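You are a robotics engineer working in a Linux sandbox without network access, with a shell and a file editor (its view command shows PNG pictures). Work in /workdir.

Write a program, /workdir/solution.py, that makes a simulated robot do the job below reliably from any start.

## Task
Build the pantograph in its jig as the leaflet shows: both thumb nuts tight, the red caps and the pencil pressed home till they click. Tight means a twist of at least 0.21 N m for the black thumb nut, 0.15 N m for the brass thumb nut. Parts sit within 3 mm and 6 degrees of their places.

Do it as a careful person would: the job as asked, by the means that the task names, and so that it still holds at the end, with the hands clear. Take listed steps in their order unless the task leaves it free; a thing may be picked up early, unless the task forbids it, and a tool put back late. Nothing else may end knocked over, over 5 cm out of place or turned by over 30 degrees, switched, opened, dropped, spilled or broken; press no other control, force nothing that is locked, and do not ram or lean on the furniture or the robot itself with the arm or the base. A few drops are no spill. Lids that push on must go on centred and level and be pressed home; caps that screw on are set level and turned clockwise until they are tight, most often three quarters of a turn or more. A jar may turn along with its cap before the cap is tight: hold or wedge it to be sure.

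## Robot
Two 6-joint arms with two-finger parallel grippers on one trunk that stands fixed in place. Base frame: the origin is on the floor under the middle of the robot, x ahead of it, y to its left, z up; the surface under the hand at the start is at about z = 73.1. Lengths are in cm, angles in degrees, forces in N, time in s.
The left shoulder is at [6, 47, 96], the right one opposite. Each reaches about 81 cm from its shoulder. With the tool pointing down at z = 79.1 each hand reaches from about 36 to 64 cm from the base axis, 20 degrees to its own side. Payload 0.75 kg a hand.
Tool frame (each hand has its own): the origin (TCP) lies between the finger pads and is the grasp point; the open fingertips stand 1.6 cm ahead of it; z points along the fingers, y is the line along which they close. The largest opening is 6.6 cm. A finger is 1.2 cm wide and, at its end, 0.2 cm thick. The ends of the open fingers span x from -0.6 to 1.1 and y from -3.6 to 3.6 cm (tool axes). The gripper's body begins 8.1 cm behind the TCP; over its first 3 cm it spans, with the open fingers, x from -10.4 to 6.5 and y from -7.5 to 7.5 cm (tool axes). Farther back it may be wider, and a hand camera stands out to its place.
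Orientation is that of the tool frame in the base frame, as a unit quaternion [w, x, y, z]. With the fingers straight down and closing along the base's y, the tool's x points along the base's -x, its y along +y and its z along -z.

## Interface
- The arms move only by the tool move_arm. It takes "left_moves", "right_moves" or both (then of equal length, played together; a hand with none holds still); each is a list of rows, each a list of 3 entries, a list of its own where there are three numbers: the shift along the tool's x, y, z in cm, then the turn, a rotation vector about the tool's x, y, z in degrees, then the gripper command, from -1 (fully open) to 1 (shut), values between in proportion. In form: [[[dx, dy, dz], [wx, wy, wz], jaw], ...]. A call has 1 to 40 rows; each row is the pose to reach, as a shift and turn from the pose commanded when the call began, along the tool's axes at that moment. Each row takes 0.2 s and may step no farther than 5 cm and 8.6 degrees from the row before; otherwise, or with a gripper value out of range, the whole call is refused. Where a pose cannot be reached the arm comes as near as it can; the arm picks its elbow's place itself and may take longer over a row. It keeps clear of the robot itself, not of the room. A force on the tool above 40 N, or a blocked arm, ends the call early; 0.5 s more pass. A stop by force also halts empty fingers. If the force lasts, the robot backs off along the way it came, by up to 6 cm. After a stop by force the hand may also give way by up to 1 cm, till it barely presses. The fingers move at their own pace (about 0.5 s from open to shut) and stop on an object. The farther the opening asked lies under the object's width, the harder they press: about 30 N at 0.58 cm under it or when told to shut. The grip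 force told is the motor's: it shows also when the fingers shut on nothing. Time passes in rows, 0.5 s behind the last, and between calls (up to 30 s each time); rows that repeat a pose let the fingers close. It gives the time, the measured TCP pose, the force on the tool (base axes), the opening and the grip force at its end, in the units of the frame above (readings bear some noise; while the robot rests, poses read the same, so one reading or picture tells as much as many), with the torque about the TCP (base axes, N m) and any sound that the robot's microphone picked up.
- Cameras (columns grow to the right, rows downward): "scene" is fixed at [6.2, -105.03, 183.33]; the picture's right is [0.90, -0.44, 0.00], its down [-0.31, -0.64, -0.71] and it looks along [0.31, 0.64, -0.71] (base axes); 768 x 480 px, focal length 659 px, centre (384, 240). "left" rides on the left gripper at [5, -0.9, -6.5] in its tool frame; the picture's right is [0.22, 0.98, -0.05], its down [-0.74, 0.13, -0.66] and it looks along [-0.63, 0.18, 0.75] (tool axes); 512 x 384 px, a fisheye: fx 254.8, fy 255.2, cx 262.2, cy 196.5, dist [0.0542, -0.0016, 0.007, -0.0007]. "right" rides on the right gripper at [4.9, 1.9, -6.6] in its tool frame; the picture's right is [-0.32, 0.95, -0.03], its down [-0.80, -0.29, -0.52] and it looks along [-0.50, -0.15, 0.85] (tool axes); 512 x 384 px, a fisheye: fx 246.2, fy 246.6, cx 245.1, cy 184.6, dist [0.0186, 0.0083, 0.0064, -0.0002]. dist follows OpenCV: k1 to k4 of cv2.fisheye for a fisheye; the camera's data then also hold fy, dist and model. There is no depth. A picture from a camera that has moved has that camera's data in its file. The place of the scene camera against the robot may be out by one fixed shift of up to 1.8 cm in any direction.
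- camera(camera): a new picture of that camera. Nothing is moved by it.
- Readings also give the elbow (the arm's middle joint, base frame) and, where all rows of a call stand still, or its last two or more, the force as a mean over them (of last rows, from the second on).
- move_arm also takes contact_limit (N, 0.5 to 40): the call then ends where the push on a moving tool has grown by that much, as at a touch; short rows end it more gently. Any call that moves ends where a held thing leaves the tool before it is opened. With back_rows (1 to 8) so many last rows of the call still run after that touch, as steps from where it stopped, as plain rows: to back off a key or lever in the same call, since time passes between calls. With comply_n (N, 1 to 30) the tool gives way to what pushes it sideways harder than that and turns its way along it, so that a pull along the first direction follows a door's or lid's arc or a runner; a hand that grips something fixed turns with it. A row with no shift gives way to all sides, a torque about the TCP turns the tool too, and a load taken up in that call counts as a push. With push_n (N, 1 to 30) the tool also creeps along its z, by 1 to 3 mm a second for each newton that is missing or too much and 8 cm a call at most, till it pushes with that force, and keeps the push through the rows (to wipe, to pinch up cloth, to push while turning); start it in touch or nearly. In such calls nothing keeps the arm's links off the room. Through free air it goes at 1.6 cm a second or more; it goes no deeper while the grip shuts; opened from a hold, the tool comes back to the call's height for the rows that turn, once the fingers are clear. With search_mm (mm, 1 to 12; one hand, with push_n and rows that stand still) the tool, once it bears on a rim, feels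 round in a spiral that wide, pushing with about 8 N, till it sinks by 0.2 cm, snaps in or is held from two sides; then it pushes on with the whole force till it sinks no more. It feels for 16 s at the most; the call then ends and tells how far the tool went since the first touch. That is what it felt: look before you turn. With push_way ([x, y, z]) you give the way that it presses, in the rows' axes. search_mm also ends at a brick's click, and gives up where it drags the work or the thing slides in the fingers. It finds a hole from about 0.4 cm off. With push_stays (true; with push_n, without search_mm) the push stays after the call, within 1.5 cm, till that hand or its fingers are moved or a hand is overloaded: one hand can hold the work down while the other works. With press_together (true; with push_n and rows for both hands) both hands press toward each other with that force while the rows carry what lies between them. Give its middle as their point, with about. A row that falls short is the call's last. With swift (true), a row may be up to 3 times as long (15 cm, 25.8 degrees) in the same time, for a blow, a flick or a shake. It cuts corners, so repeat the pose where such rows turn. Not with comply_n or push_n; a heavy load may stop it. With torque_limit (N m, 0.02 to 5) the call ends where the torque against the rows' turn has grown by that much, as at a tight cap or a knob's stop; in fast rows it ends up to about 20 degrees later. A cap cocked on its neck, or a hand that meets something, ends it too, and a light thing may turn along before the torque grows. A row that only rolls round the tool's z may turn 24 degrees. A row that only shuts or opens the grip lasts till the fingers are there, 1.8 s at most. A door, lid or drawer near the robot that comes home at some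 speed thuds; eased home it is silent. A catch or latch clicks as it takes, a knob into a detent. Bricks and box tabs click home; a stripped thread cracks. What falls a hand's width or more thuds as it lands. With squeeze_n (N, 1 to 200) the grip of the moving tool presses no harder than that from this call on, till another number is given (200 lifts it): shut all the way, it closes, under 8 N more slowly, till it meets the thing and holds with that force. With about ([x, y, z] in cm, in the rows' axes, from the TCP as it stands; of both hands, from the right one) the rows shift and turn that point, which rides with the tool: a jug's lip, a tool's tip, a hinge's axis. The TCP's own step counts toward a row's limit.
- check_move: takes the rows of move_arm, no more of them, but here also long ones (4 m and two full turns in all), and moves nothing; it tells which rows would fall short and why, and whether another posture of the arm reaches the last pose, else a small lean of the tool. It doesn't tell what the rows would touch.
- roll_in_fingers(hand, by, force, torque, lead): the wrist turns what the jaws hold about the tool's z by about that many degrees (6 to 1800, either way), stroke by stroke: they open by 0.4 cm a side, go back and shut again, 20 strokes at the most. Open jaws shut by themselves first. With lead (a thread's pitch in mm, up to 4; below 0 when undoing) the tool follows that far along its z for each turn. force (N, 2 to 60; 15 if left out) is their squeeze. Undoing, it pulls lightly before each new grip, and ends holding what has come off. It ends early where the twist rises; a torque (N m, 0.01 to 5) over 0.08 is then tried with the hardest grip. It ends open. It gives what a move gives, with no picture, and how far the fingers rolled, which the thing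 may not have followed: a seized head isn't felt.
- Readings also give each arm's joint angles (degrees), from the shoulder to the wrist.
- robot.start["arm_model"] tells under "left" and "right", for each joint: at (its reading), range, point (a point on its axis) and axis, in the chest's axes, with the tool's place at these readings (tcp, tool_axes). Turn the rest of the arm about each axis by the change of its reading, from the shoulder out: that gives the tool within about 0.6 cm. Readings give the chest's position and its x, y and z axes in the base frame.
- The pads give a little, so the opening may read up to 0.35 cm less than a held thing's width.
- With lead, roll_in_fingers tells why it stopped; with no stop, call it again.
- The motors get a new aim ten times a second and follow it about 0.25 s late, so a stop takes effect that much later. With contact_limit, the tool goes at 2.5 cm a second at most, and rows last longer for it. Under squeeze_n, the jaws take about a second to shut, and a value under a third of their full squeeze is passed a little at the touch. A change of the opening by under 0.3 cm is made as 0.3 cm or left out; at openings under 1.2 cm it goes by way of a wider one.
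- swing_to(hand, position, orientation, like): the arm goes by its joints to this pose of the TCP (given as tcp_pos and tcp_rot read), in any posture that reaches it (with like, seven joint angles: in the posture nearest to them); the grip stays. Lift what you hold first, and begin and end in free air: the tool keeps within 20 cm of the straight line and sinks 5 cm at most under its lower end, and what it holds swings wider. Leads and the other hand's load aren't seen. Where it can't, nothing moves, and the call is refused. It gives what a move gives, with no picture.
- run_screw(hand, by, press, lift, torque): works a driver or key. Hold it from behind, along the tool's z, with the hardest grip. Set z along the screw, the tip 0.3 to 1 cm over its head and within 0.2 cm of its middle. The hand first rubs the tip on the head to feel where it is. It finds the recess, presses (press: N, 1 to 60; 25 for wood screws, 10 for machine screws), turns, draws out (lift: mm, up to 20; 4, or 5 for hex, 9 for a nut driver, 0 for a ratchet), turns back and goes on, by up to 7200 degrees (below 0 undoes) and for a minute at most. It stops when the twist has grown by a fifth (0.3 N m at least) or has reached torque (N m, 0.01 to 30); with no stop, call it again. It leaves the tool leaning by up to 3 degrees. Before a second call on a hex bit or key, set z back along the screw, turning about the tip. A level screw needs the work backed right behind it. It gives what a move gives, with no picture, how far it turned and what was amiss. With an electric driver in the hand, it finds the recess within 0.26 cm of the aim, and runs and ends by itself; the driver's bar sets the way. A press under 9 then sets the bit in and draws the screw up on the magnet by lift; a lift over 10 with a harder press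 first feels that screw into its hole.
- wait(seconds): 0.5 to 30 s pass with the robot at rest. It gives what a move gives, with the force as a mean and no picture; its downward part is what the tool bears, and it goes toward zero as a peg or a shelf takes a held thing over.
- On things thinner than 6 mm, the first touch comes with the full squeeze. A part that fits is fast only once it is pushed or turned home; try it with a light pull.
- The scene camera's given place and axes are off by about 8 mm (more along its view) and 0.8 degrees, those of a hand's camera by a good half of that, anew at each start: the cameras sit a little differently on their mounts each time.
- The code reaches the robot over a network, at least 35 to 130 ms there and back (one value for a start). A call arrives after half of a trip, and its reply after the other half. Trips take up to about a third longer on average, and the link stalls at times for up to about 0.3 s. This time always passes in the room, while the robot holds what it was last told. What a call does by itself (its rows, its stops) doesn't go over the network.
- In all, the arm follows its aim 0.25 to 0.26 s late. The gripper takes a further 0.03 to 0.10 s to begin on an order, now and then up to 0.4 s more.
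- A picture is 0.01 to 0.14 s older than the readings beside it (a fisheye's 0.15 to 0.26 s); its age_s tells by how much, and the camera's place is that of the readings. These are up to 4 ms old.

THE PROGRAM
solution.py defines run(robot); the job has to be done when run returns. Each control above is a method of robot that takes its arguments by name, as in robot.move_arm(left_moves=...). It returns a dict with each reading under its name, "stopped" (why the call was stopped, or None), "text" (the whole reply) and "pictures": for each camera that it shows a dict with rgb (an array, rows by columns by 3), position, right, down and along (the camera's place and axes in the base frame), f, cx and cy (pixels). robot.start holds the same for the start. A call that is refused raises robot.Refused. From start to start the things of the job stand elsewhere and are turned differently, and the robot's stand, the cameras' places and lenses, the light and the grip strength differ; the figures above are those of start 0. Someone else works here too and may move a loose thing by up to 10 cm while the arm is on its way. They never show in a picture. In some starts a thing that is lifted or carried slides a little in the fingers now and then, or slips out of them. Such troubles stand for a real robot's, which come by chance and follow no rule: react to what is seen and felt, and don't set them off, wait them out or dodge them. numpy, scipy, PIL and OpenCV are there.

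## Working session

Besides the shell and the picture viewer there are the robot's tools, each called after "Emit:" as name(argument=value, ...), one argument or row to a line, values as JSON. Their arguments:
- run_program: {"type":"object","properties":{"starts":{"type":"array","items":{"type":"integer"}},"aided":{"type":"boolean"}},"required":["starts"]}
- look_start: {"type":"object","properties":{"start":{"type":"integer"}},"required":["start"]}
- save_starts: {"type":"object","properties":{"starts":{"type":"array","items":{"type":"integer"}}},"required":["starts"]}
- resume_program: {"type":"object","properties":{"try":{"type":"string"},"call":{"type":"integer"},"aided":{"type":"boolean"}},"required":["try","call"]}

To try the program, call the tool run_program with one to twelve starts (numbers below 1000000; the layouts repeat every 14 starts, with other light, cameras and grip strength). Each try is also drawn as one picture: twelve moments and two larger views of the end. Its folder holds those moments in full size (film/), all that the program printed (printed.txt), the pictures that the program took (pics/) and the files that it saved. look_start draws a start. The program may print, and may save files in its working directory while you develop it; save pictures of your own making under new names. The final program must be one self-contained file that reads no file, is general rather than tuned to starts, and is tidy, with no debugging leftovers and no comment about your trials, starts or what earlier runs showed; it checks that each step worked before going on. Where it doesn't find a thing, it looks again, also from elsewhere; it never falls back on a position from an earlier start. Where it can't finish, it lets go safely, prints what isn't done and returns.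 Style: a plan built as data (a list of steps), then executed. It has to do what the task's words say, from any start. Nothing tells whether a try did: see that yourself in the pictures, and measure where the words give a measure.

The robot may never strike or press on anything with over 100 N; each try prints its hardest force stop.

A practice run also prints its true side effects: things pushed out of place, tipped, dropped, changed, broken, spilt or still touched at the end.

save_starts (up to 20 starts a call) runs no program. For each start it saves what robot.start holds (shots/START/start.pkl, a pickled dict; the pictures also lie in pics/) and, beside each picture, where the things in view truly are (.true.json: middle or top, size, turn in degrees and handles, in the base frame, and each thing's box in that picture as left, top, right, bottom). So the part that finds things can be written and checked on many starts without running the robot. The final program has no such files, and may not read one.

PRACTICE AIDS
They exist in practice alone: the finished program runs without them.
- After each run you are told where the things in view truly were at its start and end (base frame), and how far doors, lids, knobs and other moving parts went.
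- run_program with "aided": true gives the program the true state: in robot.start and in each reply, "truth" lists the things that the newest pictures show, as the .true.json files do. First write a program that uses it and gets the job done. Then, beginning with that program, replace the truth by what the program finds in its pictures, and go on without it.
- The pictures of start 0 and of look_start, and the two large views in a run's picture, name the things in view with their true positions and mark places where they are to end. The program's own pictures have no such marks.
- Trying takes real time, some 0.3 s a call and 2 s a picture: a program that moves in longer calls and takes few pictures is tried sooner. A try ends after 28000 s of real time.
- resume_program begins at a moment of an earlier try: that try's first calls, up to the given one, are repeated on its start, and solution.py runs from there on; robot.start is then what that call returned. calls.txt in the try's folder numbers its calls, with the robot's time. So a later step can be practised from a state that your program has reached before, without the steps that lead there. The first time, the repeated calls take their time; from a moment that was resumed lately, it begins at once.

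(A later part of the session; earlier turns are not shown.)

```bash
cd /workdir; cat src/00_head.py src/10_geometry.py src/40_arm.py
```

```text
"""Builds the pantograph in its jig.

The jig doubles as a calibration target: a few hand-camera pictures of it give
each arm's joint offsets and camera mount.  From then on every part is found,
and followed in the fingers, by fitting the edges of a small solid model to the
pictures.  PLAN lists the leaflet's steps; each one is carried out and checked.

Lengths are in cm and joint angles in degrees; poses are 4 x 4 matrices.
"""
import itertools
from collections import namedtuple

import cv2
import numpy as np
from scipy.optimize import least_squares
from scipy.spatial import ConvexHull, cKDTree
from scipy.spatial.transform import Rotation


class Failed(Exception):
    """A step, or a part of one, did not work."""


# ---------------------------------------------------------------- geometry

X, Y, Z = np.eye(3)


def pose(place=(0, 0, 0), axes=np.eye(3)):
    place, axes = np.asarray(place, float), np.asarray(axes)
    T = np.zeros(np.broadcast_shapes(place.shape[:-1], axes.shape[:-2]) + (4, 4))
    T[..., :3, :3], T[..., :3, 3], T[..., 3, 3] = axes, place, 1
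    return T


def turn(axis, degrees):
    """The pose(s) turned about coordinate axis 0, 1 or 2."""
    a = np.radians(degrees)
    T = np.broadcast_to(np.eye(4), np.shape(a) + (4, 4)).copy()
    i, j = (axis + 1) % 3, (axis + 2) % 3
    T[..., i, i] = T[..., j, j] = np.cos(a)
    T[..., j, i], T[..., i, j] = np.sin(a), -np.sin(a)
    return T


def inv(T):
    R = np.swapaxes(T[..., :3, :3], -1, -2)
    return pose(-(R @ T[..., :3, 3:])[..., 0], R)


def apply(T, points):
    points = np.asarray(points, float)
    if points.ndim == 1:
        return T[..., :3, :3] @ points + T[..., :3, 3]
    return points @ np.swapaxes(T[..., :3, :3], -1, -2) + T[..., None, :3, 3]


def length(v):
    return np.linalg.norm(v, axis=-1)


def unit(v):
    return v / np.maximum(length(v), 1e-12)[..., None]


def nudge(T, step):
    """T shifted by step[:3] and turned about its own origin by step[3:] (radians)."""
    step = np.asarray(step, float)
    return pose(T[:3, 3] + step[:3], cv2.Rodrigues(step[3:])[0] @ T[:3, :3])


def difference(A, B):
    """The step that nudges B to A."""
    spin = Rotation.from_matrix(A[:3, :3] @ B[:3, :3].T).as_rotvec()
    return np.r_[A[:3, 3] - B[:3, 3], spin]


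def raised(T, by):
    return pose(np.multiply.outer(by, Z)) @ T


def bearing(v):
    return np.degrees(np.arctan2(v[..., 1], v[..., 0]))


def tilt(T):
    return np.degrees(np.arccos(np.clip(T[..., 2, 2], -1, 1)))


def wrap(angle, period=360):
    return (angle + period / 2) % period - period / 2


# -------------------------------------------------------------- kinematics

SHOULDER = {"left": np.array([6, 47, 96.]), "right": np.array([6, -47, 96.])}
JOINT_SIGN = {"left": np.array([-1, 1, 1, -1, 1, -1.]), "right": np.ones(6)}
JOINT_AXIS = (2, 1, 1, 2, 1, 2)
LINKS = pose([(0, 0, 0), (6, 0, 30), (0, 0, 20), (0, 0, 10), (0, 0, 7), (0, 0, 12.96)])
UPPER_ARM, FOREARM, HAND = np.hypot(6, 30), 30., 19.96
CRANK = np.degrees(np.arctan2(6, 30))
LOWEST = np.array([-175, -85, 2, -175, -105, -175.])
HIGHEST = np.array([175, 70, 178, 175, 126, 175.])


def links(side, q):
    """The frames at the far ends of the six links; the last is the tool's."""
    T, frames = pose(SHOULDER[side]), []
    for j, axis in enumerate(JOINT_AXIS):
        T = T @ turn(axis, q[..., j]) @ LINKS[j]
        frames.append(T)
    return frames


def forward(side, q):
    return links(side, np.asarray(q, float))[-1]


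def jacobian(side, q, point=None):
    """The step (see nudge) of a point that rides on the tool, per degree of each joint."""
    frames = links(side, q)
    point = frames[-1][:3, 3] if point is None else point
    axes = np.array([T[:3, axis] for T, axis in zip(frames, JOINT_AXIS)])
    hubs = np.array([SHOULDER[side]] + [T[:3, 3] for T in frames[:-1]])
    return np.radians(np.c_[np.cross(axes, point - hubs), axes].T)


def inverse(side, T):
    """Joint angles for the tool pose(s), elbow up; NaN where the arm is too short."""
    wrist = T[..., :3, 3] - HAND * T[..., :3, 2] - SHOULDER[side]
    span = length(wrist)
    with np.errstate(invalid="ignore"):
        at_shoulder = np.arccos((UPPER_ARM**2 + span**2 - FOREARM**2) / (2 * UPPER_ARM * span))
        at_elbow = np.arccos((UPPER_ARM**2 + FOREARM**2 - span**2) / (2 * UPPER_ARM * FOREARM))
    q0 = bearing(wrist)
    q1 = np.degrees(np.arccos(wrist[..., 2] / span) - at_shoulder) - CRANK
    q2 = 180 - np.degrees(at_elbow) + CRANK
    rest = turn(1, -q1 - q2) @ turn(2, -q0) @ T
    q3 = wrap(bearing(rest[..., :3, 2]), 180)
    rest = turn(2, -q3) @ rest
    q4 = np.degrees(np.arctan2(rest[..., 0, 2], rest[..., 2, 2]))
    q5 = np.degrees(np.arctan2(rest[..., 1, 0], rest[..., 1, 1]))
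    return np.stack([q0, q1, q2, q3, q4, q5], -1)


def read_joints(side, reply):
    """The joint readings, made finer by the reading of the tool's pose."""
    q = np.delete(reply[side + "_joint angles"], 2) * JOINT_SIGN[side]
    axes = Rotation.from_quat(np.roll(reply[side + "_tcp_rot"], -1)).as_matrix()
    gap = difference(pose(reply[side + "_tcp_pos"], axes), forward(side, q))
    weight = np.repeat([1 / .008, 1 / .0006], 3)
    J = jacobian(side, q) * weight[:, None]
    return q + np.linalg.solve(J.T @ J + np.eye(6) / .03**2, J.T @ (gap * weight))


# -------------------------------------------------------------------- arms

OPEN = 6.6
PARKED = np.array([0, -25, 115, 0, 75, 0.])
DROOP = np.array([0, 0, .26, 0, .1, 0])          # reading less aim, in the middle of the friction
FRICTION = np.array([.11, 0, .5, .1, .3, .12])
STIFFNESS = np.array([.75, 4.6, 4.5, 1.36, .65, .18])    # N m per degree


def solve(side, q, T, grip=np.eye(4), hinge=None):
    """Joint angles near q that bring `grip`, a frame on the tool, as near as can be to T.

    With a `hinge` the shoulder keeps still, and the tool turns about that axis to make up for it.
    """
    start, q = q, np.array(q, float)
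    weight, drag = np.diag([1, 1, 1, 6, 6, 6.]), np.array([.003, .003, .003, .015, .003, .003])**2
    if hinge is not None:
        weight[3:, 3:] -= 5.2 * np.outer(hinge, hinge)
        drag[1] = 900
    for _ in range(8):
        now = forward(side, q) @ grip
        J, gap = weight @ jacobian(side, q, now[:3, 3]), weight @ difference(T, now)
        step = np.linalg.solve(J.T @ J + np.diag(drag + .004 * length(gap[:3])),
                               J.T @ gap + drag * (start - q))
        q += step
        if np.abs(step).max() < .01:
            break
    return q


class Arm:
    """One arm.  Joint angles are the true ones, that is, readings plus calibrated offsets."""

    def __init__(self, robot, side):
        self.robot, self.side = robot, side
        self.offsets = np.zeros(6)
        self.base = np.eye(4)            # from the arm's own frame to the common one
        self.sag = {-1: 3.4, 1: .3}      # the shoulder's lag when it lifts and when it lowers
        self.trim = np.zeros(6)
        self.opening = OPEN
        self.held, self.grip = None, np.eye(4)
        self.heard = ""
        self.note(robot.start)
        self.aim, self.adrift = self.reading, True
        picture = robot.start["pictures"][side]
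        axes = Rotation.from_matrix(np.array([picture[k] for k in ("right", "down", "along")]).T)
        self.mount = inv(self.tool) @ pose(picture["position"], axes.as_matrix())
        self.white = None

    def note(self, reply):
        self.reply, self.reading = reply, read_joints(self.side, reply)
        self.width, self.force = reply[self.side + "_grip_width"], np.array(reply[self.side + "_force"])
        self.heard += "".join(line for line in reply["text"].splitlines() if line.startswith("heard"))
        if self.held:
            self.held.T = self.tool @ self.grip

    @property
    def q(self):
        return self.reading + self.offsets

    @property
    def tool(self):
        return self.tool_at(self.q)

    @property
    def twist(self):
        """The torque with which the hand turns clockwise about its own axis."""
        return -np.dot(self.reply[self.side + "_ft_torque"], forward(self.side, self.reading)[:3, 2])

    def tool_at(self, q):
        return self.base @ forward(self.side, q)

    def joints_for(self, T):
        return inverse(self.side, inv(self.base) @ T)

    def near(self, q, T, **how):
        return solve(self.side, q, inv(self.base) @ T, **how)

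    def outward(self, T):
        """Level axes with x from the shoulder towards T."""
        return turn(2, bearing(T[:3, 3] - SHOULDER[self.side]))[:3, :3]

    def reaches(self, q):
        readings = q - self.offsets
        return ((readings > LOWEST + 3) & (readings < HIGHEST - (3, 0, 3, 3, 3, 3))).all(-1)

    def bodies(self, q, width):
        """The solids of the arm's far end, fingers first, with their poses at the joint angles."""
        frames = links(self.side, q)
        tool = self.base @ frames[5]
        jaws = [pose(sign * Y * width / 2, np.diag([1, sign, 1])) for sign in (1, -1)]
        return [(FINGER, tool @ jaw) for jaw in jaws] + [(PALM, tool), (LOWER_ARM, self.base @ frames[3])]

    def shift(self, q, by):
        """Joint angles from q on that move the tool along a straight line."""
        T, path, count = self.tool_at(q), [q], int(np.ceil(length(by) / 2))
        for k in range(count):
            path.append(self.near(path[-1], pose(by * ((k + 1) / count)**1.3) @ T))
        return path

    def load(self, q):
        """The weight's moment about the shoulder; about 1 at the jig."""
        frames = links(self.side, q)
        out = [length(frames[k][..., :2, 3] - SHOULDER[self.side][:2]) for k in (1, 3, 5)]
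        return np.maximum(.3, (.45 * out[0] + .41 * out[1] + .14 * out[2]) / 43.5)

    def swing(self, aim):
        """Aims at joint readings outright, which also tells exactly what the command is."""
        T = forward(self.side, aim)
        self.note(self.robot.swing_to(
            hand=self.side, position=T[:3, 3].tolist(),
            orientation=np.roll(Rotation.from_matrix(T[:3, :3]).as_quat(), 1).tolist(),
            like=np.insert(aim * JOINT_SIGN[self.side], 2, 0).tolist()))
        self.aim, self.adrift = aim, False

    def play(self, aims, **options):
        """Sends joint aims as rows; returns False if the robot stopped the call."""
        rows, aims = [self.aim], list(np.clip(aims, LOWEST, HIGHEST - .05))
        while aims:
            step = difference(forward(self.side, aims[0]), forward(self.side, rows[-1]))
            count = int(max(length(step[:3]) / 4.8, length(step[3:]) / .14)) + 1
            if count > 1:
                aims[:1] = np.linspace(rows[-1], aims[0], count + 1)[1:]
            else:
                rows.append(aims.pop(0))
        for first in range(1, len(rows), 40):
            batch = np.array(rows[first:first + 40])
            steps = inv(forward(self.side, self.aim)) @ forward(self.side, batch)
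            spins = Rotation.from_matrix(steps[:, :3, :3]).as_rotvec(degrees=True)
            jaw = float(np.clip(1 - 2 * self.opening / OPEN, -1, 1))
            moves = [[step[:3, 3].tolist(), spin.tolist(), jaw] for step, spin in zip(steps, spins)]
            self.note(self.robot.move_arm(**{self.side + "_moves": moves}, **options))
            self.aim = batch[-1]
            if self.reply["stopped"] or "measured one" in self.reply["text"]:
                self.aim, self.adrift = self.reading, True
                if self.held and "left the tool" in self.reply["text"]:
                    part, self.held = self.held, None
                    part.astray = True
                    raise Failed(f"the {part.name} slipped from the fingers")
                return False
        return True

    def follow(self, path, rest=0, learn=True, **options):
        """Moves along joint angles, one to a row, aiming past them by the joints' friction."""
        path = np.array([self.q, *path])
        moves = np.diff(path, axis=0)
        ways, way = [], np.zeros(6)
        for move in [moves[0], *moves]:
            way = np.clip(way + move / (.3 * FRICTION + .02), -1, 1)
            ways.append(way)
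        ways, load = np.array(ways), self.load(path)
        lag = DROOP - FRICTION * ways
        lag[:, 1] = load * np.interp(ways[:, 1], (-1, 1), (self.sag[-1], self.sag[1]))
        aims = path - self.offsets - lag + self.trim
        if abs(aims[0, 1] - self.aim[1]) < .5 or len(path) == 2:
            aims = aims[1:]
        done = self.play([*aims] + [aims[-1]] * rest, **options)
        if done and learn and abs(way[1]) == 1 and abs(path[-1, 1] - path[max(0, len(path) - 5), 1]) > 1:
            sag = (self.reading[1] - self.aim[1]) / load[-1]
            self.sag[way[1]] += np.clip(.3 * (sag - self.sag[way[1]]), -.3, .3)
        return done

    def glide(self, q, rest=0):
        self.trim[:] = 0
        return self.follow(between(self.q, q), rest)

    def creep(self, T, grip, pace=.4, **options):
        """Takes `grip` straight to T while its friction holds the shoulder; returns the aimed angles."""
        start, path, hinge = self.tool @ grip, [self.q], turn(2, self.q[0])[:3, 1]
        gap = difference(T, start)
        count = int(max(length(gap[:3]) / pace, length(gap[3:]) / .1)) + 1
        for k in range(count):
            path.append(self.near(path[-1], nudge(start, gap * (k + 1) / count), grip=grip, hinge=hinge))
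        self.follow(path[1:], **options)
        return path[-1]

    def settle(self, T, grip, across, upright=.12, tries=6, points=np.zeros((1, 3))):
        """Creeps through free air till the points of `grip` are that near to their places."""
        for _ in range(tries):
            miss = self.creep(T, grip) - self.q
            self.trim += np.clip(.35 * miss, -.15, .15) * (1, 0, 1, 1, 1, 1)
            gaps = apply(self.tool @ grip, points) - apply(T, points)
            if length(gaps[:, :2]).max() < across and abs(gaps[:, 2].mean()) < upright:
                return True
        return False

    def bear(self, T, force):
        """Presses `grip` straight down with about that force, keeping it over T."""
        q = self.near(self.q, raised(T, (self.tool @ self.grip - T)[2, 3]), grip=self.grip)
        torques = np.degrees(jacobian(self.side, q, T[:3, 3])[2]) * -force / 100
        lag = DROOP + np.eye(6)[1] * self.sag[1] * self.load(q)
        return self.play(np.linspace(self.aim, q - self.offsets - lag + torques / STIFFNESS, 4)[1:])

    def ease(self):
        """Stops bearing down."""
        if not self.adrift:
            self.follow([self.q], rest=1)

    def withdraw(self):
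        self.creep(raised(self.tool, 2.5), np.eye(4))

    def arc(self, T, grip, pace):
        """Joint angles that turn `grip` about the vertical through T, as far as a still shoulder allows."""
        heading, path, leans = bearing((self.tool @ grip)[:3, 0]), [self.q], [90]
        while True:
            hinge = (forward(self.side, path[-1]) if tilt(grip) < 177 else turn(2, self.q[0]))[:3, 1]
            q = self.near(path[-1], pose(T[:3, 3]) @ turn(2, heading + pace * len(path)), grip=grip, hinge=hinge)
            leans.append(tilt(self.tool_at(q) @ grip))
            if abs(q[5]) > max(166, abs(path[-1][5])) or leans[-1] > max(4.5, leans[-2]):
                return path[1:] or path
            path.append(q)

    def fingers(self, opening, **options):
        self.opening = opening
        self.play([self.aim] * 2, **options)


def between(a, b):
    """Joint angles from after a up to b, in steps that make an easy pace."""
    span = np.abs(b - a)
    count = int(max(span[:3].max() / 3, span[3:5].max() / 6, span[5] / 7.5)) + 1
    return np.linspace(a, b, count + 1)[1:]
```

```bash
cd /workdir; cat src/70_planner.py src/80_handling.py
```

```text
# ------------------------------------------------------------ choosing grasps

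SLOT = 1.3                               # how much wider than a part the fingers open round it
HOP = 7.                                 # the cost of setting a part down and taking it anew
Hop = namedtuple("Hop", "arm grasp width to")
# A pose to let a part go in, with how far its top then leans away from the arm, and what speaks against it.
Goal = namedtuple("Goal", "T cant cost", defaults=(0, 0))


def canted(arm, goal):
    return nudge(goal.T, np.r_[0, 0, 0, arm.outward(goal.T)[:, 1] * np.radians(goal.cant)])


def strain(arm, q, tools):
    """What speaks against postures: a stretched arm moves jerkily, a straight wrist unsteadily."""
    lean = 180 - tilt(tools)
    terms = [(55 - q[..., 2]) / 16, (q[..., 1] - 64) / 5, (15 - q[..., 4]) / 15, (abs(q[..., 3]) - 45) / 25,
             lean / 45, abs(q[..., 5]) / 120, (abs(q[..., 5]) - 150) / 10, abs(tools[..., 2, 1]) * 5]
    cost = sum(np.maximum(term, 0)**2 for term in terms)
    return np.where(arm.reaches(q) & (lean < 75) & (q[..., 4] > -12), cost, np.inf)


def spun(arm, solid, T):
    """The poses that the solid's symmetry makes the same as T; a round one's start square to the arm."""
    if solid.symmetry == ROUND:
        way = (T[:3, 3] - SHOULDER[arm.side]) * (1, 1, 0) if abs(T[2, 2]) > .85 else Z
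        T = T @ turn(2, bearing(T[:3, :3].T @ way))
    return T @ solid.spins


class Planner(Cell):
    """Finds the grasps, and the halts on the table between them, that take a part to its place."""

    def hindrance(self, arm, q, tools, widths, things):
        """The cost of postures in which the fingers stand open round a part."""
        cost = strain(arm, q, tools)
        for width in np.unique(widths):
            some = (cost < 25) & (widths == width)
            if some.any():
                bodies = arm.bodies(q[some], width + SLOT)
                fingers = self.gaps(bodies[:2] + arm.bodies(q[some], width)[:2], things)
                palm = self.gaps(bodies[2:3], things + self.walls)
                cost[some] += np.where((fingers > .1) & (palm > .3), .25 / np.maximum(fingers, .1)
                                       + 1.2 / np.maximum(palm, .3), np.inf)
        return np.where(cost < 25, cost, np.inf)

    def grasp_costs(self, arm, part, T, things):
        """For each grasp of the part at T, the cost and the tool pose of its best spin."""
        solid = part.solid
        tools = spun(arm, solid, T) @ solid.grasps[:, None]
        cost = self.hindrance(arm, arm.joints_for(tools), tools, solid.widths[:, None], things)
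        return cost.min(1) + solid.costs / 2, tools[np.arange(len(cost)), cost.argmin(1)]

    def halts(self, part):
        """Places on the free table before the jig, which both arms reach, to set the part down in."""
        solid = part.solid
        spots = self.ground(np.array([(x, y) for y in (0, -5, 5, -10, 10) for x in (33, 30, 36)]))
        stances = solid.stances[part.name in POINTED:1 if tilt(part.T) < 20 else None]
        things, goals = self.things(part) + self.walls, []
        for stance in stances:
            for heading in solid.headings(stance, 30):
                gaps = self.gaps([(solid, pose(spots) @ heading)], things, floor=-np.inf)
                if gaps.max() > 1.5:
                    goals.append(Goal(pose(spots[gaps.argmax()]) @ heading))
        return goals

    def next_hop(self, part, goals):
        """The first hop of the best route to one of the goals."""
        things, halts = self.things(part), self.halts(part)
        here, tools = zip(*(self.grasp_costs(arm, part, part.T, things) for arm in self.arms))
        costs = np.array([[self.grasp_costs(arm, part, canted(arm, goal), near)[0] for arm in self.arms]
                          for some, near in ((goals, things), (halts, [self.jig])) for goal in some])
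        to_go = np.array([goal.cost for goal in goals] + [np.inf] * len(halts))
        for _ in range(3):
            onward = (costs + to_go[:, None, None]).min(0)
            to_go[len(goals):] = HOP + (costs[len(goals):] + onward).min((1, 2))
        total = np.array(here) + costs + to_go[:, None, None]
        total += self.random.uniform(0, 1.5 * part.setbacks, total.shape[1:])
        if not np.isfinite(total.min()):
            raise Failed(f"no grasp takes the {part.name} to its place")
        to, side, k = np.unravel_index(total.argmin(), total.shape)
        return Hop(self.arms[side], inv(part.T) @ tools[side][k], part.solid.widths[k],
                   halts[to - len(goals)] if to >= len(goals) else None)

    def placing(self, arm, goals):
        """Of the goals, in all the turns that are as good, the one best reached with the part as it is held."""
        poses = np.array([spun(arm, arm.held.solid, canted(arm, goal)) for goal in goals])
        if arm.held.solid.symmetry == ROUND:
            poses = poses @ turn(2, 90 - bearing(arm.grip[1, :3]))
        for short in (0, .2, .4, .8, 1.5):
            tools = pose(-short * arm.outward(goals[0].T)[:, 0]) @ poses @ inv(arm.grip)
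            q = arm.joints_for(tools)
            cost = np.minimum(self.hindrance(arm, q, tools, np.array(arm.width), self.things(arm.held)),
                              strain(arm, q, tools) + 25) + np.array([[goal.cost] for goal in goals])
            if np.isfinite(cost.min()):
                k, spin = np.unravel_index(cost.argmin(), cost.shape)
                return goals[k]._replace(T=goals[k].T @ inv(canted(arm, goals[k])) @ poses[k, spin])
        raise Failed(f"the {arm.held.name} cannot reach its place as it is held")


# ---------------------------------------------------------------- handling


class Handler(Planner):
    """Takes parts up, carries them and lets them go."""

    def hover(self, arm, T, grip, height):
        """Brings `grip` that high over T, with the shoulder already as it should be at T."""
        tool = T @ inv(grip)
        inward = unit(SHOULDER[arm.side] - tool[:3, 3])
        starts = arm.joints_for(pose(np.outer([0, .5, 1, 2, 4], inward)) @ tool)
        starts = starts[np.isfinite(starts).all(1)]
        if not len(starts):
            raise Failed(f"the {arm.side} arm is too short")
        q = starts[0]
        if abs(q[4]) < 10:
            q = q + q[3] * np.array([0, 0, 0, -1, 0, 1])
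        q[1] = min(q[1], HIGHEST[1] + arm.offsets[1])
        q = arm.near(q, raised(T, height), grip=grip, hinge=turn(2, q[0])[:3, 1])
        self.travel(arm, q, rest=2, first=True)

    def refind(self, part):
        """Looks for a part that is not where it was thought to be, ever more widely."""
        last = part.middle
        for reach, distance in ((12, 22), (20, 28), (32, 34)):
            arm = min(self.arms, key=lambda arm: length(last - SHOULDER[arm.side]))
            self.park(self.other(arm))
            views = self.look(arm, self.ground(last[None]), distance, 4, floor=12, skip=[part])
            if self.search(views, part, last, reach):
                part.astray = False
                return
        raise Failed(f"the {part.name} is nowhere to be seen")

    def grasp(self, part, hop):
        arm = hop.arm
        arm.opening = min(hop.width + SLOT, OPEN)
        self.hover(arm, part.T @ hop.grasp, np.eye(4), 2.5)
        part.slack = resting(.1, .12 / part.solid.radius, .03, .004)
        if not self.confirm([self.picture(arm)], part, .45):
            part.astray = True
            raise Failed(f"the {part.name} is not where it was")
        tip = pose(FINGERTIP)
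        target = part.T @ hop.grasp @ tip
        arm.creep(raised(target, .4), tip, pace=.6)
        arm.settle(target, tip, .09, .1, tries=4)
        arm.fingers(0)
        if not hop.width - .7 < arm.width < hop.width + .25 or arm.width < .1:
            arm.fingers(min(hop.width + SLOT, OPEN))
            part.astray = True
            raise Failed(f"the fingers missed the {part.name}")
        arm.held, arm.grip, arm.heard = part, inv(arm.tool) @ part.T, ""
        arm.grip[1, 3] = 0
        part.T = arm.tool @ arm.grip
        print("   picked", arm.side, "w %.2f/%.2f" % (arm.width, hop.width), "m %.2f" % part.match, "lean %d" % (180 - tilt(hop.grasp)), apply(inv(arm.grip), FINGERTIP), apply(hop.grasp, FINGERTIP))  #D

    def take_hold(self, part, arms):
        """Grasps the part where it is, with whichever of the arms does that best."""
        costs, tools = map(np.array, zip(*(self.grasp_costs(arm, part, part.T, self.things(part)) for arm in arms)))
        if not np.isfinite(costs.min()):
            raise Failed(f"no hand gets at the {part.name}")
        side, k = np.unravel_index(costs.argmin(), costs.shape)
        self.grasp(part, Hop(arms[side], inv(part.T) @ tools[side, k], part.solid.widths[k], None))
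        return arms[side]

    def in_hand(self, arm, views, loose=1.):
        """Finds how the held part sits in the fingers."""
        part, tool = arm.held, arm.tool
        lever = part.T[:3, 3] - apply(tool, FINGERTIP - .4 * Z)
        shifts = [np.r_[axis * size, 0, 0, 0] for axis, size in zip(tool[:3, :3].T, (.1 * loose, .05, .1 * loose))]
        swing = min(1, 4 / part.solid.radius)
        spins = [axis * size * swing for axis, size in zip(tool[:3, :3].T, (.03, .05 * loose, .03))]
        part.slack = np.array(shifts + [np.r_[np.cross(spin, lever), spin] for spin in spins]).T
        if self.confirm(views, part, .5):
            arm.grip = inv(tool) @ part.T
            return True
        return False

    def let_go(self, arm):
        arm.held = None
        arm.fingers(min(arm.width + SLOT, OPEN))

    def set_down(self, arm, goals):
        part, T = arm.held, self.placing(arm, goals).T
        self.hover(arm, T, arm.grip, 1.2)
        self.in_hand(arm, [self.picture(arm)])
        arm.settle(raised(T, .1), arm.grip, .3, .1, tries=3)
        self.let_go(arm)
        part.T = pose(np.append(part.T[:2, 3], T[2, 3]), T[:3, :3])
        arm.withdraw()
        self.park(arm)

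    def fetch(self, part, goals):
        """Returns the arm that holds the part in a grasp with which it reaches a goal."""
        for _ in range(4):
            if part.astray:
                self.refind(part)
            hop = self.next_hop(part, goals)
            self.grasp(part, hop)
            hop.arm.creep(raised(part.T, 4.6 if part.name == "pencil" else 1.5), hop.arm.grip)
            if hop.to is None:
                return hop.arm
            self.set_down(hop.arm, [hop.to])
        raise Failed(f"the {part.name} does not come to lie as it should")
```

```bash
cd /workdir; cat src/85_fasten.py src/90_plan.py
```

```text
# --------------------------------------------------------------- making fast

TIGHT = {"brass thumb nut": .15, "black thumb nut": .21}     # N m
THREAD = .1                                                  # how far a nut sinks in a turn


class Fastener(Handler):
    """Presses parts home and tightens nuts."""

    def touch(self, cap, arms):
        """Brings the shut fingertips of one of the arms down on a cap, as its `grip`; returns arm and pose."""
        top, leans, choices = pose(apply(cap.T, cap.solid.high * Z)), np.arange(0, 66, 2.5), []
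        for arm in arms:
            tips = FINGERTIP + np.outer(leans > 0, .4 * X)
            tools = top @ leaning(bearing(top[:3, 3] - SHOULDER[arm.side]), leans, 0) @ pose(-tips)
            costs = self.hindrance(arm, arm.joints_for(tools), tools, np.array(0.), self.things(cap))
            choices.append((costs.min(), arm, tools[costs.argmin()]))
        cost, arm, tool = min(choices, key=lambda choice: choice[0])
        if not np.isfinite(cost):
            raise Failed(f"no fingertip gets at the {cap.name}")
        arm.opening, arm.grip = 0, inv(tool) @ top
        self.hover(arm, top, arm.grip, 1.5)
        arm.settle(raised(top, .3), arm.grip, .1, .2, tries=4)
        arm.creep(raised(top, -.1), arm.grip, pace=.1)
        return arm, top

    def push(self, arm, T):
        """Bears down ever harder till it clicks, and eases off again; returns whether it clicked."""
        arm.heard, aim = "", T
        for force in range(3, 40, 3):
            stopped = not arm.bear(aim, force)
            drift = (arm.tool @ arm.grip - T)[:3, 3]
            print("   F%d" % force, drift, arm.force.round())  #D
            if stopped or "snap" in arm.heard or length(arm.force) > 33 or length(drift) > .9:
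                break
            aim = pose(drift * (-.4, -.4, 0)) @ aim
        arm.ease()
        return "snap" in arm.heard

    def press_cap(self, cap, T):
        arm, top = self.touch(cap, self.arms)
        cap.fast = self.push(arm, top)
        return arm

    def press_pencil(self, pencil, T):
        """The pencil's bar would tip over its rest, so the left hand holds the linkage down meanwhile."""
        left, right = self.arms
        cap = max((part for part in self.parts if part.name == "red cap"), key=lambda part: part.T[1, 3])
        self.take_hold(pencil, [right])
        top = self.touch(cap, [left])[1]
        for force in (5, 10, 14):
            left.bear(top, force)
        pencil.fast = self.push(right, pencil.T)
        left.ease()
        left.withdraw()
        right.settle(pose((T - pencil.T)[:3, 3] * (1, 1, 0)) @ pencil.T, right.grip, .08, .3, tries=3)
        self.let_go(right)
        return right

    def wrench(self, T):
        """The arm, and the nut's frame on its tool, that best suit turning a nut at T."""
        choices = []
        for arm, lean in itertools.product(self.arms, range(0, 40, 5)):
            axes = leaning(bearing(T[:3, 3] - SHOULDER[arm.side]), lean, 0)
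            tool = pose(T[:3, 3] + .65 * Z) @ axes @ pose(.2 * X * (lean == 0) - FINGERTIP)
            cost = strain(arm, arm.joints_for(tool), tool) + lean / 6 + 2 * (lean > 0)
            choices.append((cost, arm, inv(tool) @ T))
        return min(choices, key=lambda choice: choice[0])[1:]

    def tighten(self, arm, grip, torque):
        """Turns on by little steps; returns whether the nut came to bear the torque."""
        aim, start, twists = arm.aim, arm.q, [0]
        for q in arm.arc(arm.tool @ grip, grip, -3)[:25]:
            if not arm.play([aim + q - start] * 2):
                break
            twists.append(arm.twist)
            if np.mean(twists[-2:]) > torque:
                break
        print("   twists", np.array(twists))  #D
        return np.mean(twists[-2:]) > torque

    def screw(self, nut, T):
        """Runs a nut that sits on its stud down, stroke by stroke, till it is tight with a good margin."""
        arm, grip = self.wrench(T)
        width, height = nut.solid.widths[0], nut.T[2, 3] - T[2, 3]
        self.park(self.other(arm))
        arm.opening = width + SLOT
        while height > -.4 and not nut.fast:
            place = raised(T, max(height, 0))
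            if (arm.adrift or length((arm.tool @ grip - place)[:3, 3]) > 1
                    or abs(arm.q[1] - arm.joints_for(place @ inv(grip))[1]) > 2):
                self.hover(arm, place, grip, 2)
                arm.creep(raised(place, .5), grip)
            arm.follow(arm.arc(raised(place, .5), grip, 7.5))
            arm.settle(pose(place[:3, 3]) @ turn(2, bearing((arm.tool @ grip)[:3, 0])), grip, .1, .15, tries=3)
            arm.fingers(0)
            if abs(arm.width - width) > .4:
                nut.astray = True
                self.let_go(arm)
                raise Failed(f"the fingers missed the {nut.name}")
            stroke = arm.arc(arm.tool @ grip, grip, -6)
            if not arm.follow(stroke, torque_limit=.08):
                nut.fast = self.tighten(arm, grip, 1.5 * TIGHT[nut.name] + .03)
            print("   stroke", len(stroke), difference(arm.tool @ grip, T)[:3], arm.q[[1, 2, 5]].round(1), "%.1f" % tilt(arm.tool @ grip), arm.force.round(), "%.2f" % arm.twist)  #D
            height -= THREAD * max(len(stroke), 8) / 60
            self.let_go(arm)
        return arm


# -------------------------------------------------------------------- the job

# The leaflet's steps: the part, the stations under its ends, and its height over the plate; how much
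# higher it first meets what it goes into or onto; how much higher it rests till it is made fast, and by what.
Step = namedtuple("Step", "part stations height entry proud fasten", defaults=(0, None))
PLAN = [
    Step("anchor block", ["anchor"], 0, .62),
    Step("tracer pin", ["tracer"], 0, .6),
    Step("pivot pin", ["apex"], 0, .845),
    Step("pivot pin", ["left"], 0, .845),
    Step("pivot pin", ["right"], 0, .845),
    Step("anchor bar", ["anchor", "apex"], DECK, 2.26),
    Step("short bar", ["tracer", "right"], DECK, 2.26),
    Step("short bar", ["tracer", "left"], DECK + BAR, 1.64),
    Step("pencil bar", ["apex", "pencil"], DECK + BAR, 1.64),
    Step("red cap", ["apex"], DECK + 2 * BAR, 1.03, .15, Fastener.press_cap),
    Step("red cap", ["left"], DECK + 2 * BAR, 1.03, .15, Fastener.press_cap),
    Step("red cap", ["right"], DECK + 2 * BAR, 1.03, .15, Fastener.press_cap),
    Step("brass thumb nut", ["tracer"], DECK + 2 * BAR, .86, .6, Fastener.screw),
    Step("black thumb nut", ["anchor"], DECK + BAR, 1., .76, Fastener.screw),
    Step("pencil", ["pencil"], .12, 3.98, .12, Fastener.press_pencil),
]


class Builder(Fastener):
    """Carries out the steps."""

    def place_of(self, step):
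        ends = np.array([STATIONS[name] for name in step.stations])
        heading = bearing(ends[1] - ends[0]) if len(ends) > 1 else 90
        return self.jig.T @ pose(np.append(ends.mean(0), step.height) * self.scale) @ turn(2, heading)

    def witness(self, arm, part, anew=True):
        """A view of the part from the hand that works on it, and one from the other hand."""
        other, views = self.other(arm), [self.picture(arm)]
        if not anew:
            return views + [self.picture(other)]
        points = apply(part.T, part.solid.inner)
        return self.look(other, points, 11 + part.solid.radius, 1, views, skip=[part])

    def st(self, arm, mouth, word):  #D
        d, axes = difference(arm.held.T, mouth), arm.outward(mouth)  #D
        print("   " + word, d[:3] @ axes, np.degrees(d[3:] @ axes).round(1), (arm.force @ axes).round())  #D
  #D
    def goals(self, step):
        """The ways to bring a part to its place.  Leaning towards the arm, it reaches a far place best."""
        ways = {"anchor block": [(0, 2.5, 0)], "tracer pin": [(0, 5, 0)], "pencil": [(2.1, 0, 0)],
                "pivot pin": [(0, 9, 0), (.1, -10, 1)] + [(.4, -cant, cant / 4) for cant in (12.5, 15, 17.5, 20)],
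                "red cap": [(.3, 0, 0)] + [(.55, -cant, 2 + cant / 3) for cant in (2.5, 5, 7.5, 10, 12.5, 15)]}
        return [Goal(raised(self.place_of(step), high * self.scale), cant, cost)
                for high, cant, cost in ways.get(step.part, [(step.proud + .15, 0, 0)])]

    def sweep(self, arm, mouth, cant):
        """Dips the held part's low edge into its socket and slides it to the wall; returns whether it sank."""
        axes = arm.outward(mouth)
        aside = self.random.normal(0, .03)
        outs = (-.1, -.4, 0) if cant > 0 else (.15, .15, -.35)
        ups = (1. if arm.held.name in POINTED else .5, -.3, -.6)
        above, landed, swept = (pose(axes @ (out, aside, up)) @ mouth for out, up in zip(outs, ups))
        arm.settle(above, arm.grip, .1, .2)
        self.st(arm, mouth, "settled")  #D
        arm.creep(landed, arm.grip, pace=.2)
        self.st(arm, mouth, "landed")  #D
        arm.creep(swept, arm.grip, pace=.04)
        self.st(arm, mouth, "swept")  #D
        arm.creep(raised(mouth, -.7), arm.grip, pace=.1)
        self.st(arm, mouth, "sunk")  #D
        return (arm.held.T - mouth)[2, 3] < -.2

    def peck(self, arm, mouth):
        """Sets the held part on what it goes onto, a few times if need be; returns whether it sank."""
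        part = arm.held
        ends = np.outer([-1, 1], X) * max(0, part.solid.high[0] - 1)
        for spread in (0, .03, .05, .07):
            spot = pose(arm.outward(mouth) @ self.random.normal((-.03, 0, 0), (spread, spread, 0))) @ mouth
            arm.settle(raised(spot, .3), arm.grip, .08, .2, points=ends)
            self.st(arm, mouth, "settled")  #D
            for depth in (.15, .55):
                arm.creep(raised(spot, -depth), arm.grip, pace=.1)
                self.st(arm, mouth, "pecked")  #D
            if (part.T - mouth)[2, 3] < (-.14 if part.name in TIGHT else -.25):
                return True
        return False

    def insert(self, arm, step):
        """Lowers the held part till it goes in; returns the pose that it is to have there."""
        part, seat = arm.held, self.place_of(step)[2, 3]
        for look in range(5):
            goal = self.placing(arm, self.goals(step))
            mouth = raised(canted(arm, goal), seat + step.entry * self.scale - goal.T[2, 3])
            self.hover(arm, canted(arm, goal), arm.grip, (mouth - goal.T)[2, 3] + 1.1 + .6 * (part.name in POINTED))
            before = arm.grip
            if not self.in_hand(arm, self.witness(arm, part, anew=look % 2 == 0)):
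                print("   in_hand failed", part.match, part.seen)  #D
            print("   grip", difference(arm.grip, before) * [1, 1, 1, 57, 57, 57], "m %.2f" % part.match, arm.q.round(1), goal.cant)  #D
            if length(difference(arm.grip, before)[3:]) > .07:
                continue
            if self.sweep(arm, mouth, goal.cant) if step.height == 0 else self.peck(arm, mouth):
                if part.name not in TIGHT:
                    arm.creep(canted(arm, goal), arm.grip, pace=.15)
                self.st(arm, mouth, "down")  #D
                return raised(goal.T, seat - goal.T[2, 3])
        raise Failed(f"the {part.name} does not go in")

    def inspect(self, part, T):
        """Looks for the part at about T: with the hands that are near, or else from new places."""
        part.T = raised(T, .1)
        part.slack = resting(.08, .1 / part.solid.radius, .3, .1 / part.solid.radius)
        views = [self.picture(arm) for arm in self.arms if not self.parked(arm)]
        part.astray = len(views) < 2 or not self.confirm(views, part, .45)
        if part.astray:
            arm = min(self.arms, key=lambda arm: length(part.middle - SHOULDER[arm.side]))
            views = self.look(arm, apply(part.T, part.solid.inner), 11 + part.solid.radius, 1, views, skip=[part])
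            part.astray = not self.confirm(views, part, .45)
        print("   seated", not part.astray, "%.2f" % part.match, part.seen, difference(part.T, T) * [1, 1, 1, 57, 57, 57])  #D

    def sits(self, part, T):
        """Whether the part was last seen at T, or lower."""
        if part.astray:
            return False
        marks = np.array([-X, X, Z]) * (part.solid.high if part.solid.symmetry < ROUND else 2 * Z)
        gaps = apply(part.T, marks) - apply(T @ part.solid.spins, marks)
        return bool(((length(gaps[..., :2]) < .4) & (gaps[..., 2] < .2)).all(1).any())

    def recover(self):
        """Puts down what the hands still hold."""
        for arm in self.arms:
            if arm.held:
                self.set_down(arm, self.halts(arm.held))

    def attempt(self, step, part):
        """One go at a step, from whatever state the part is in; returns whether the step is done."""
        goal, proud = self.place_of(step), step.proud * self.scale
        self.recover()
        if part.astray and length(part.T[:3, 3] - goal[:3, 3]) < 6:
            self.inspect(part, raised(goal, proud))
        if not part.fast and not self.sits(part, raised(goal, proud)):
            arm = self.fetch(part, self.goals(step))
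            T = self.insert(arm, step)
            self.let_go(arm)
            arm.withdraw()
            self.inspect(part, raised(T, proud))
        if step.fasten and self.sits(part, raised(goal, proud)):
            step.fasten(self, part, goal).withdraw()
            self.inspect(part, goal)
        return self.sits(part, goal) and (part.fast or not step.fasten)

    def carry_out(self, step):
        """Tries a step till it is seen to be done."""
        spare = [part for part in self.parts if part.name == step.part and not part.built and part.T is not None]
        if not spare:
            raise Failed(f"no {step.part} is to be seen")
        part = min(spare, key=lambda part: length(part.middle - self.place_of(step)[:3, 3]))
        for part.setbacks in range(5):
            try:
                part.built, trouble = self.attempt(step, part), f"the {part.name} does not sit as it should"
            except Failed as failure:
                trouble = failure
            if part.built:
                return
            print("   TROUBLE", step.stations, trouble)  #D
        raise Failed(trouble)
```

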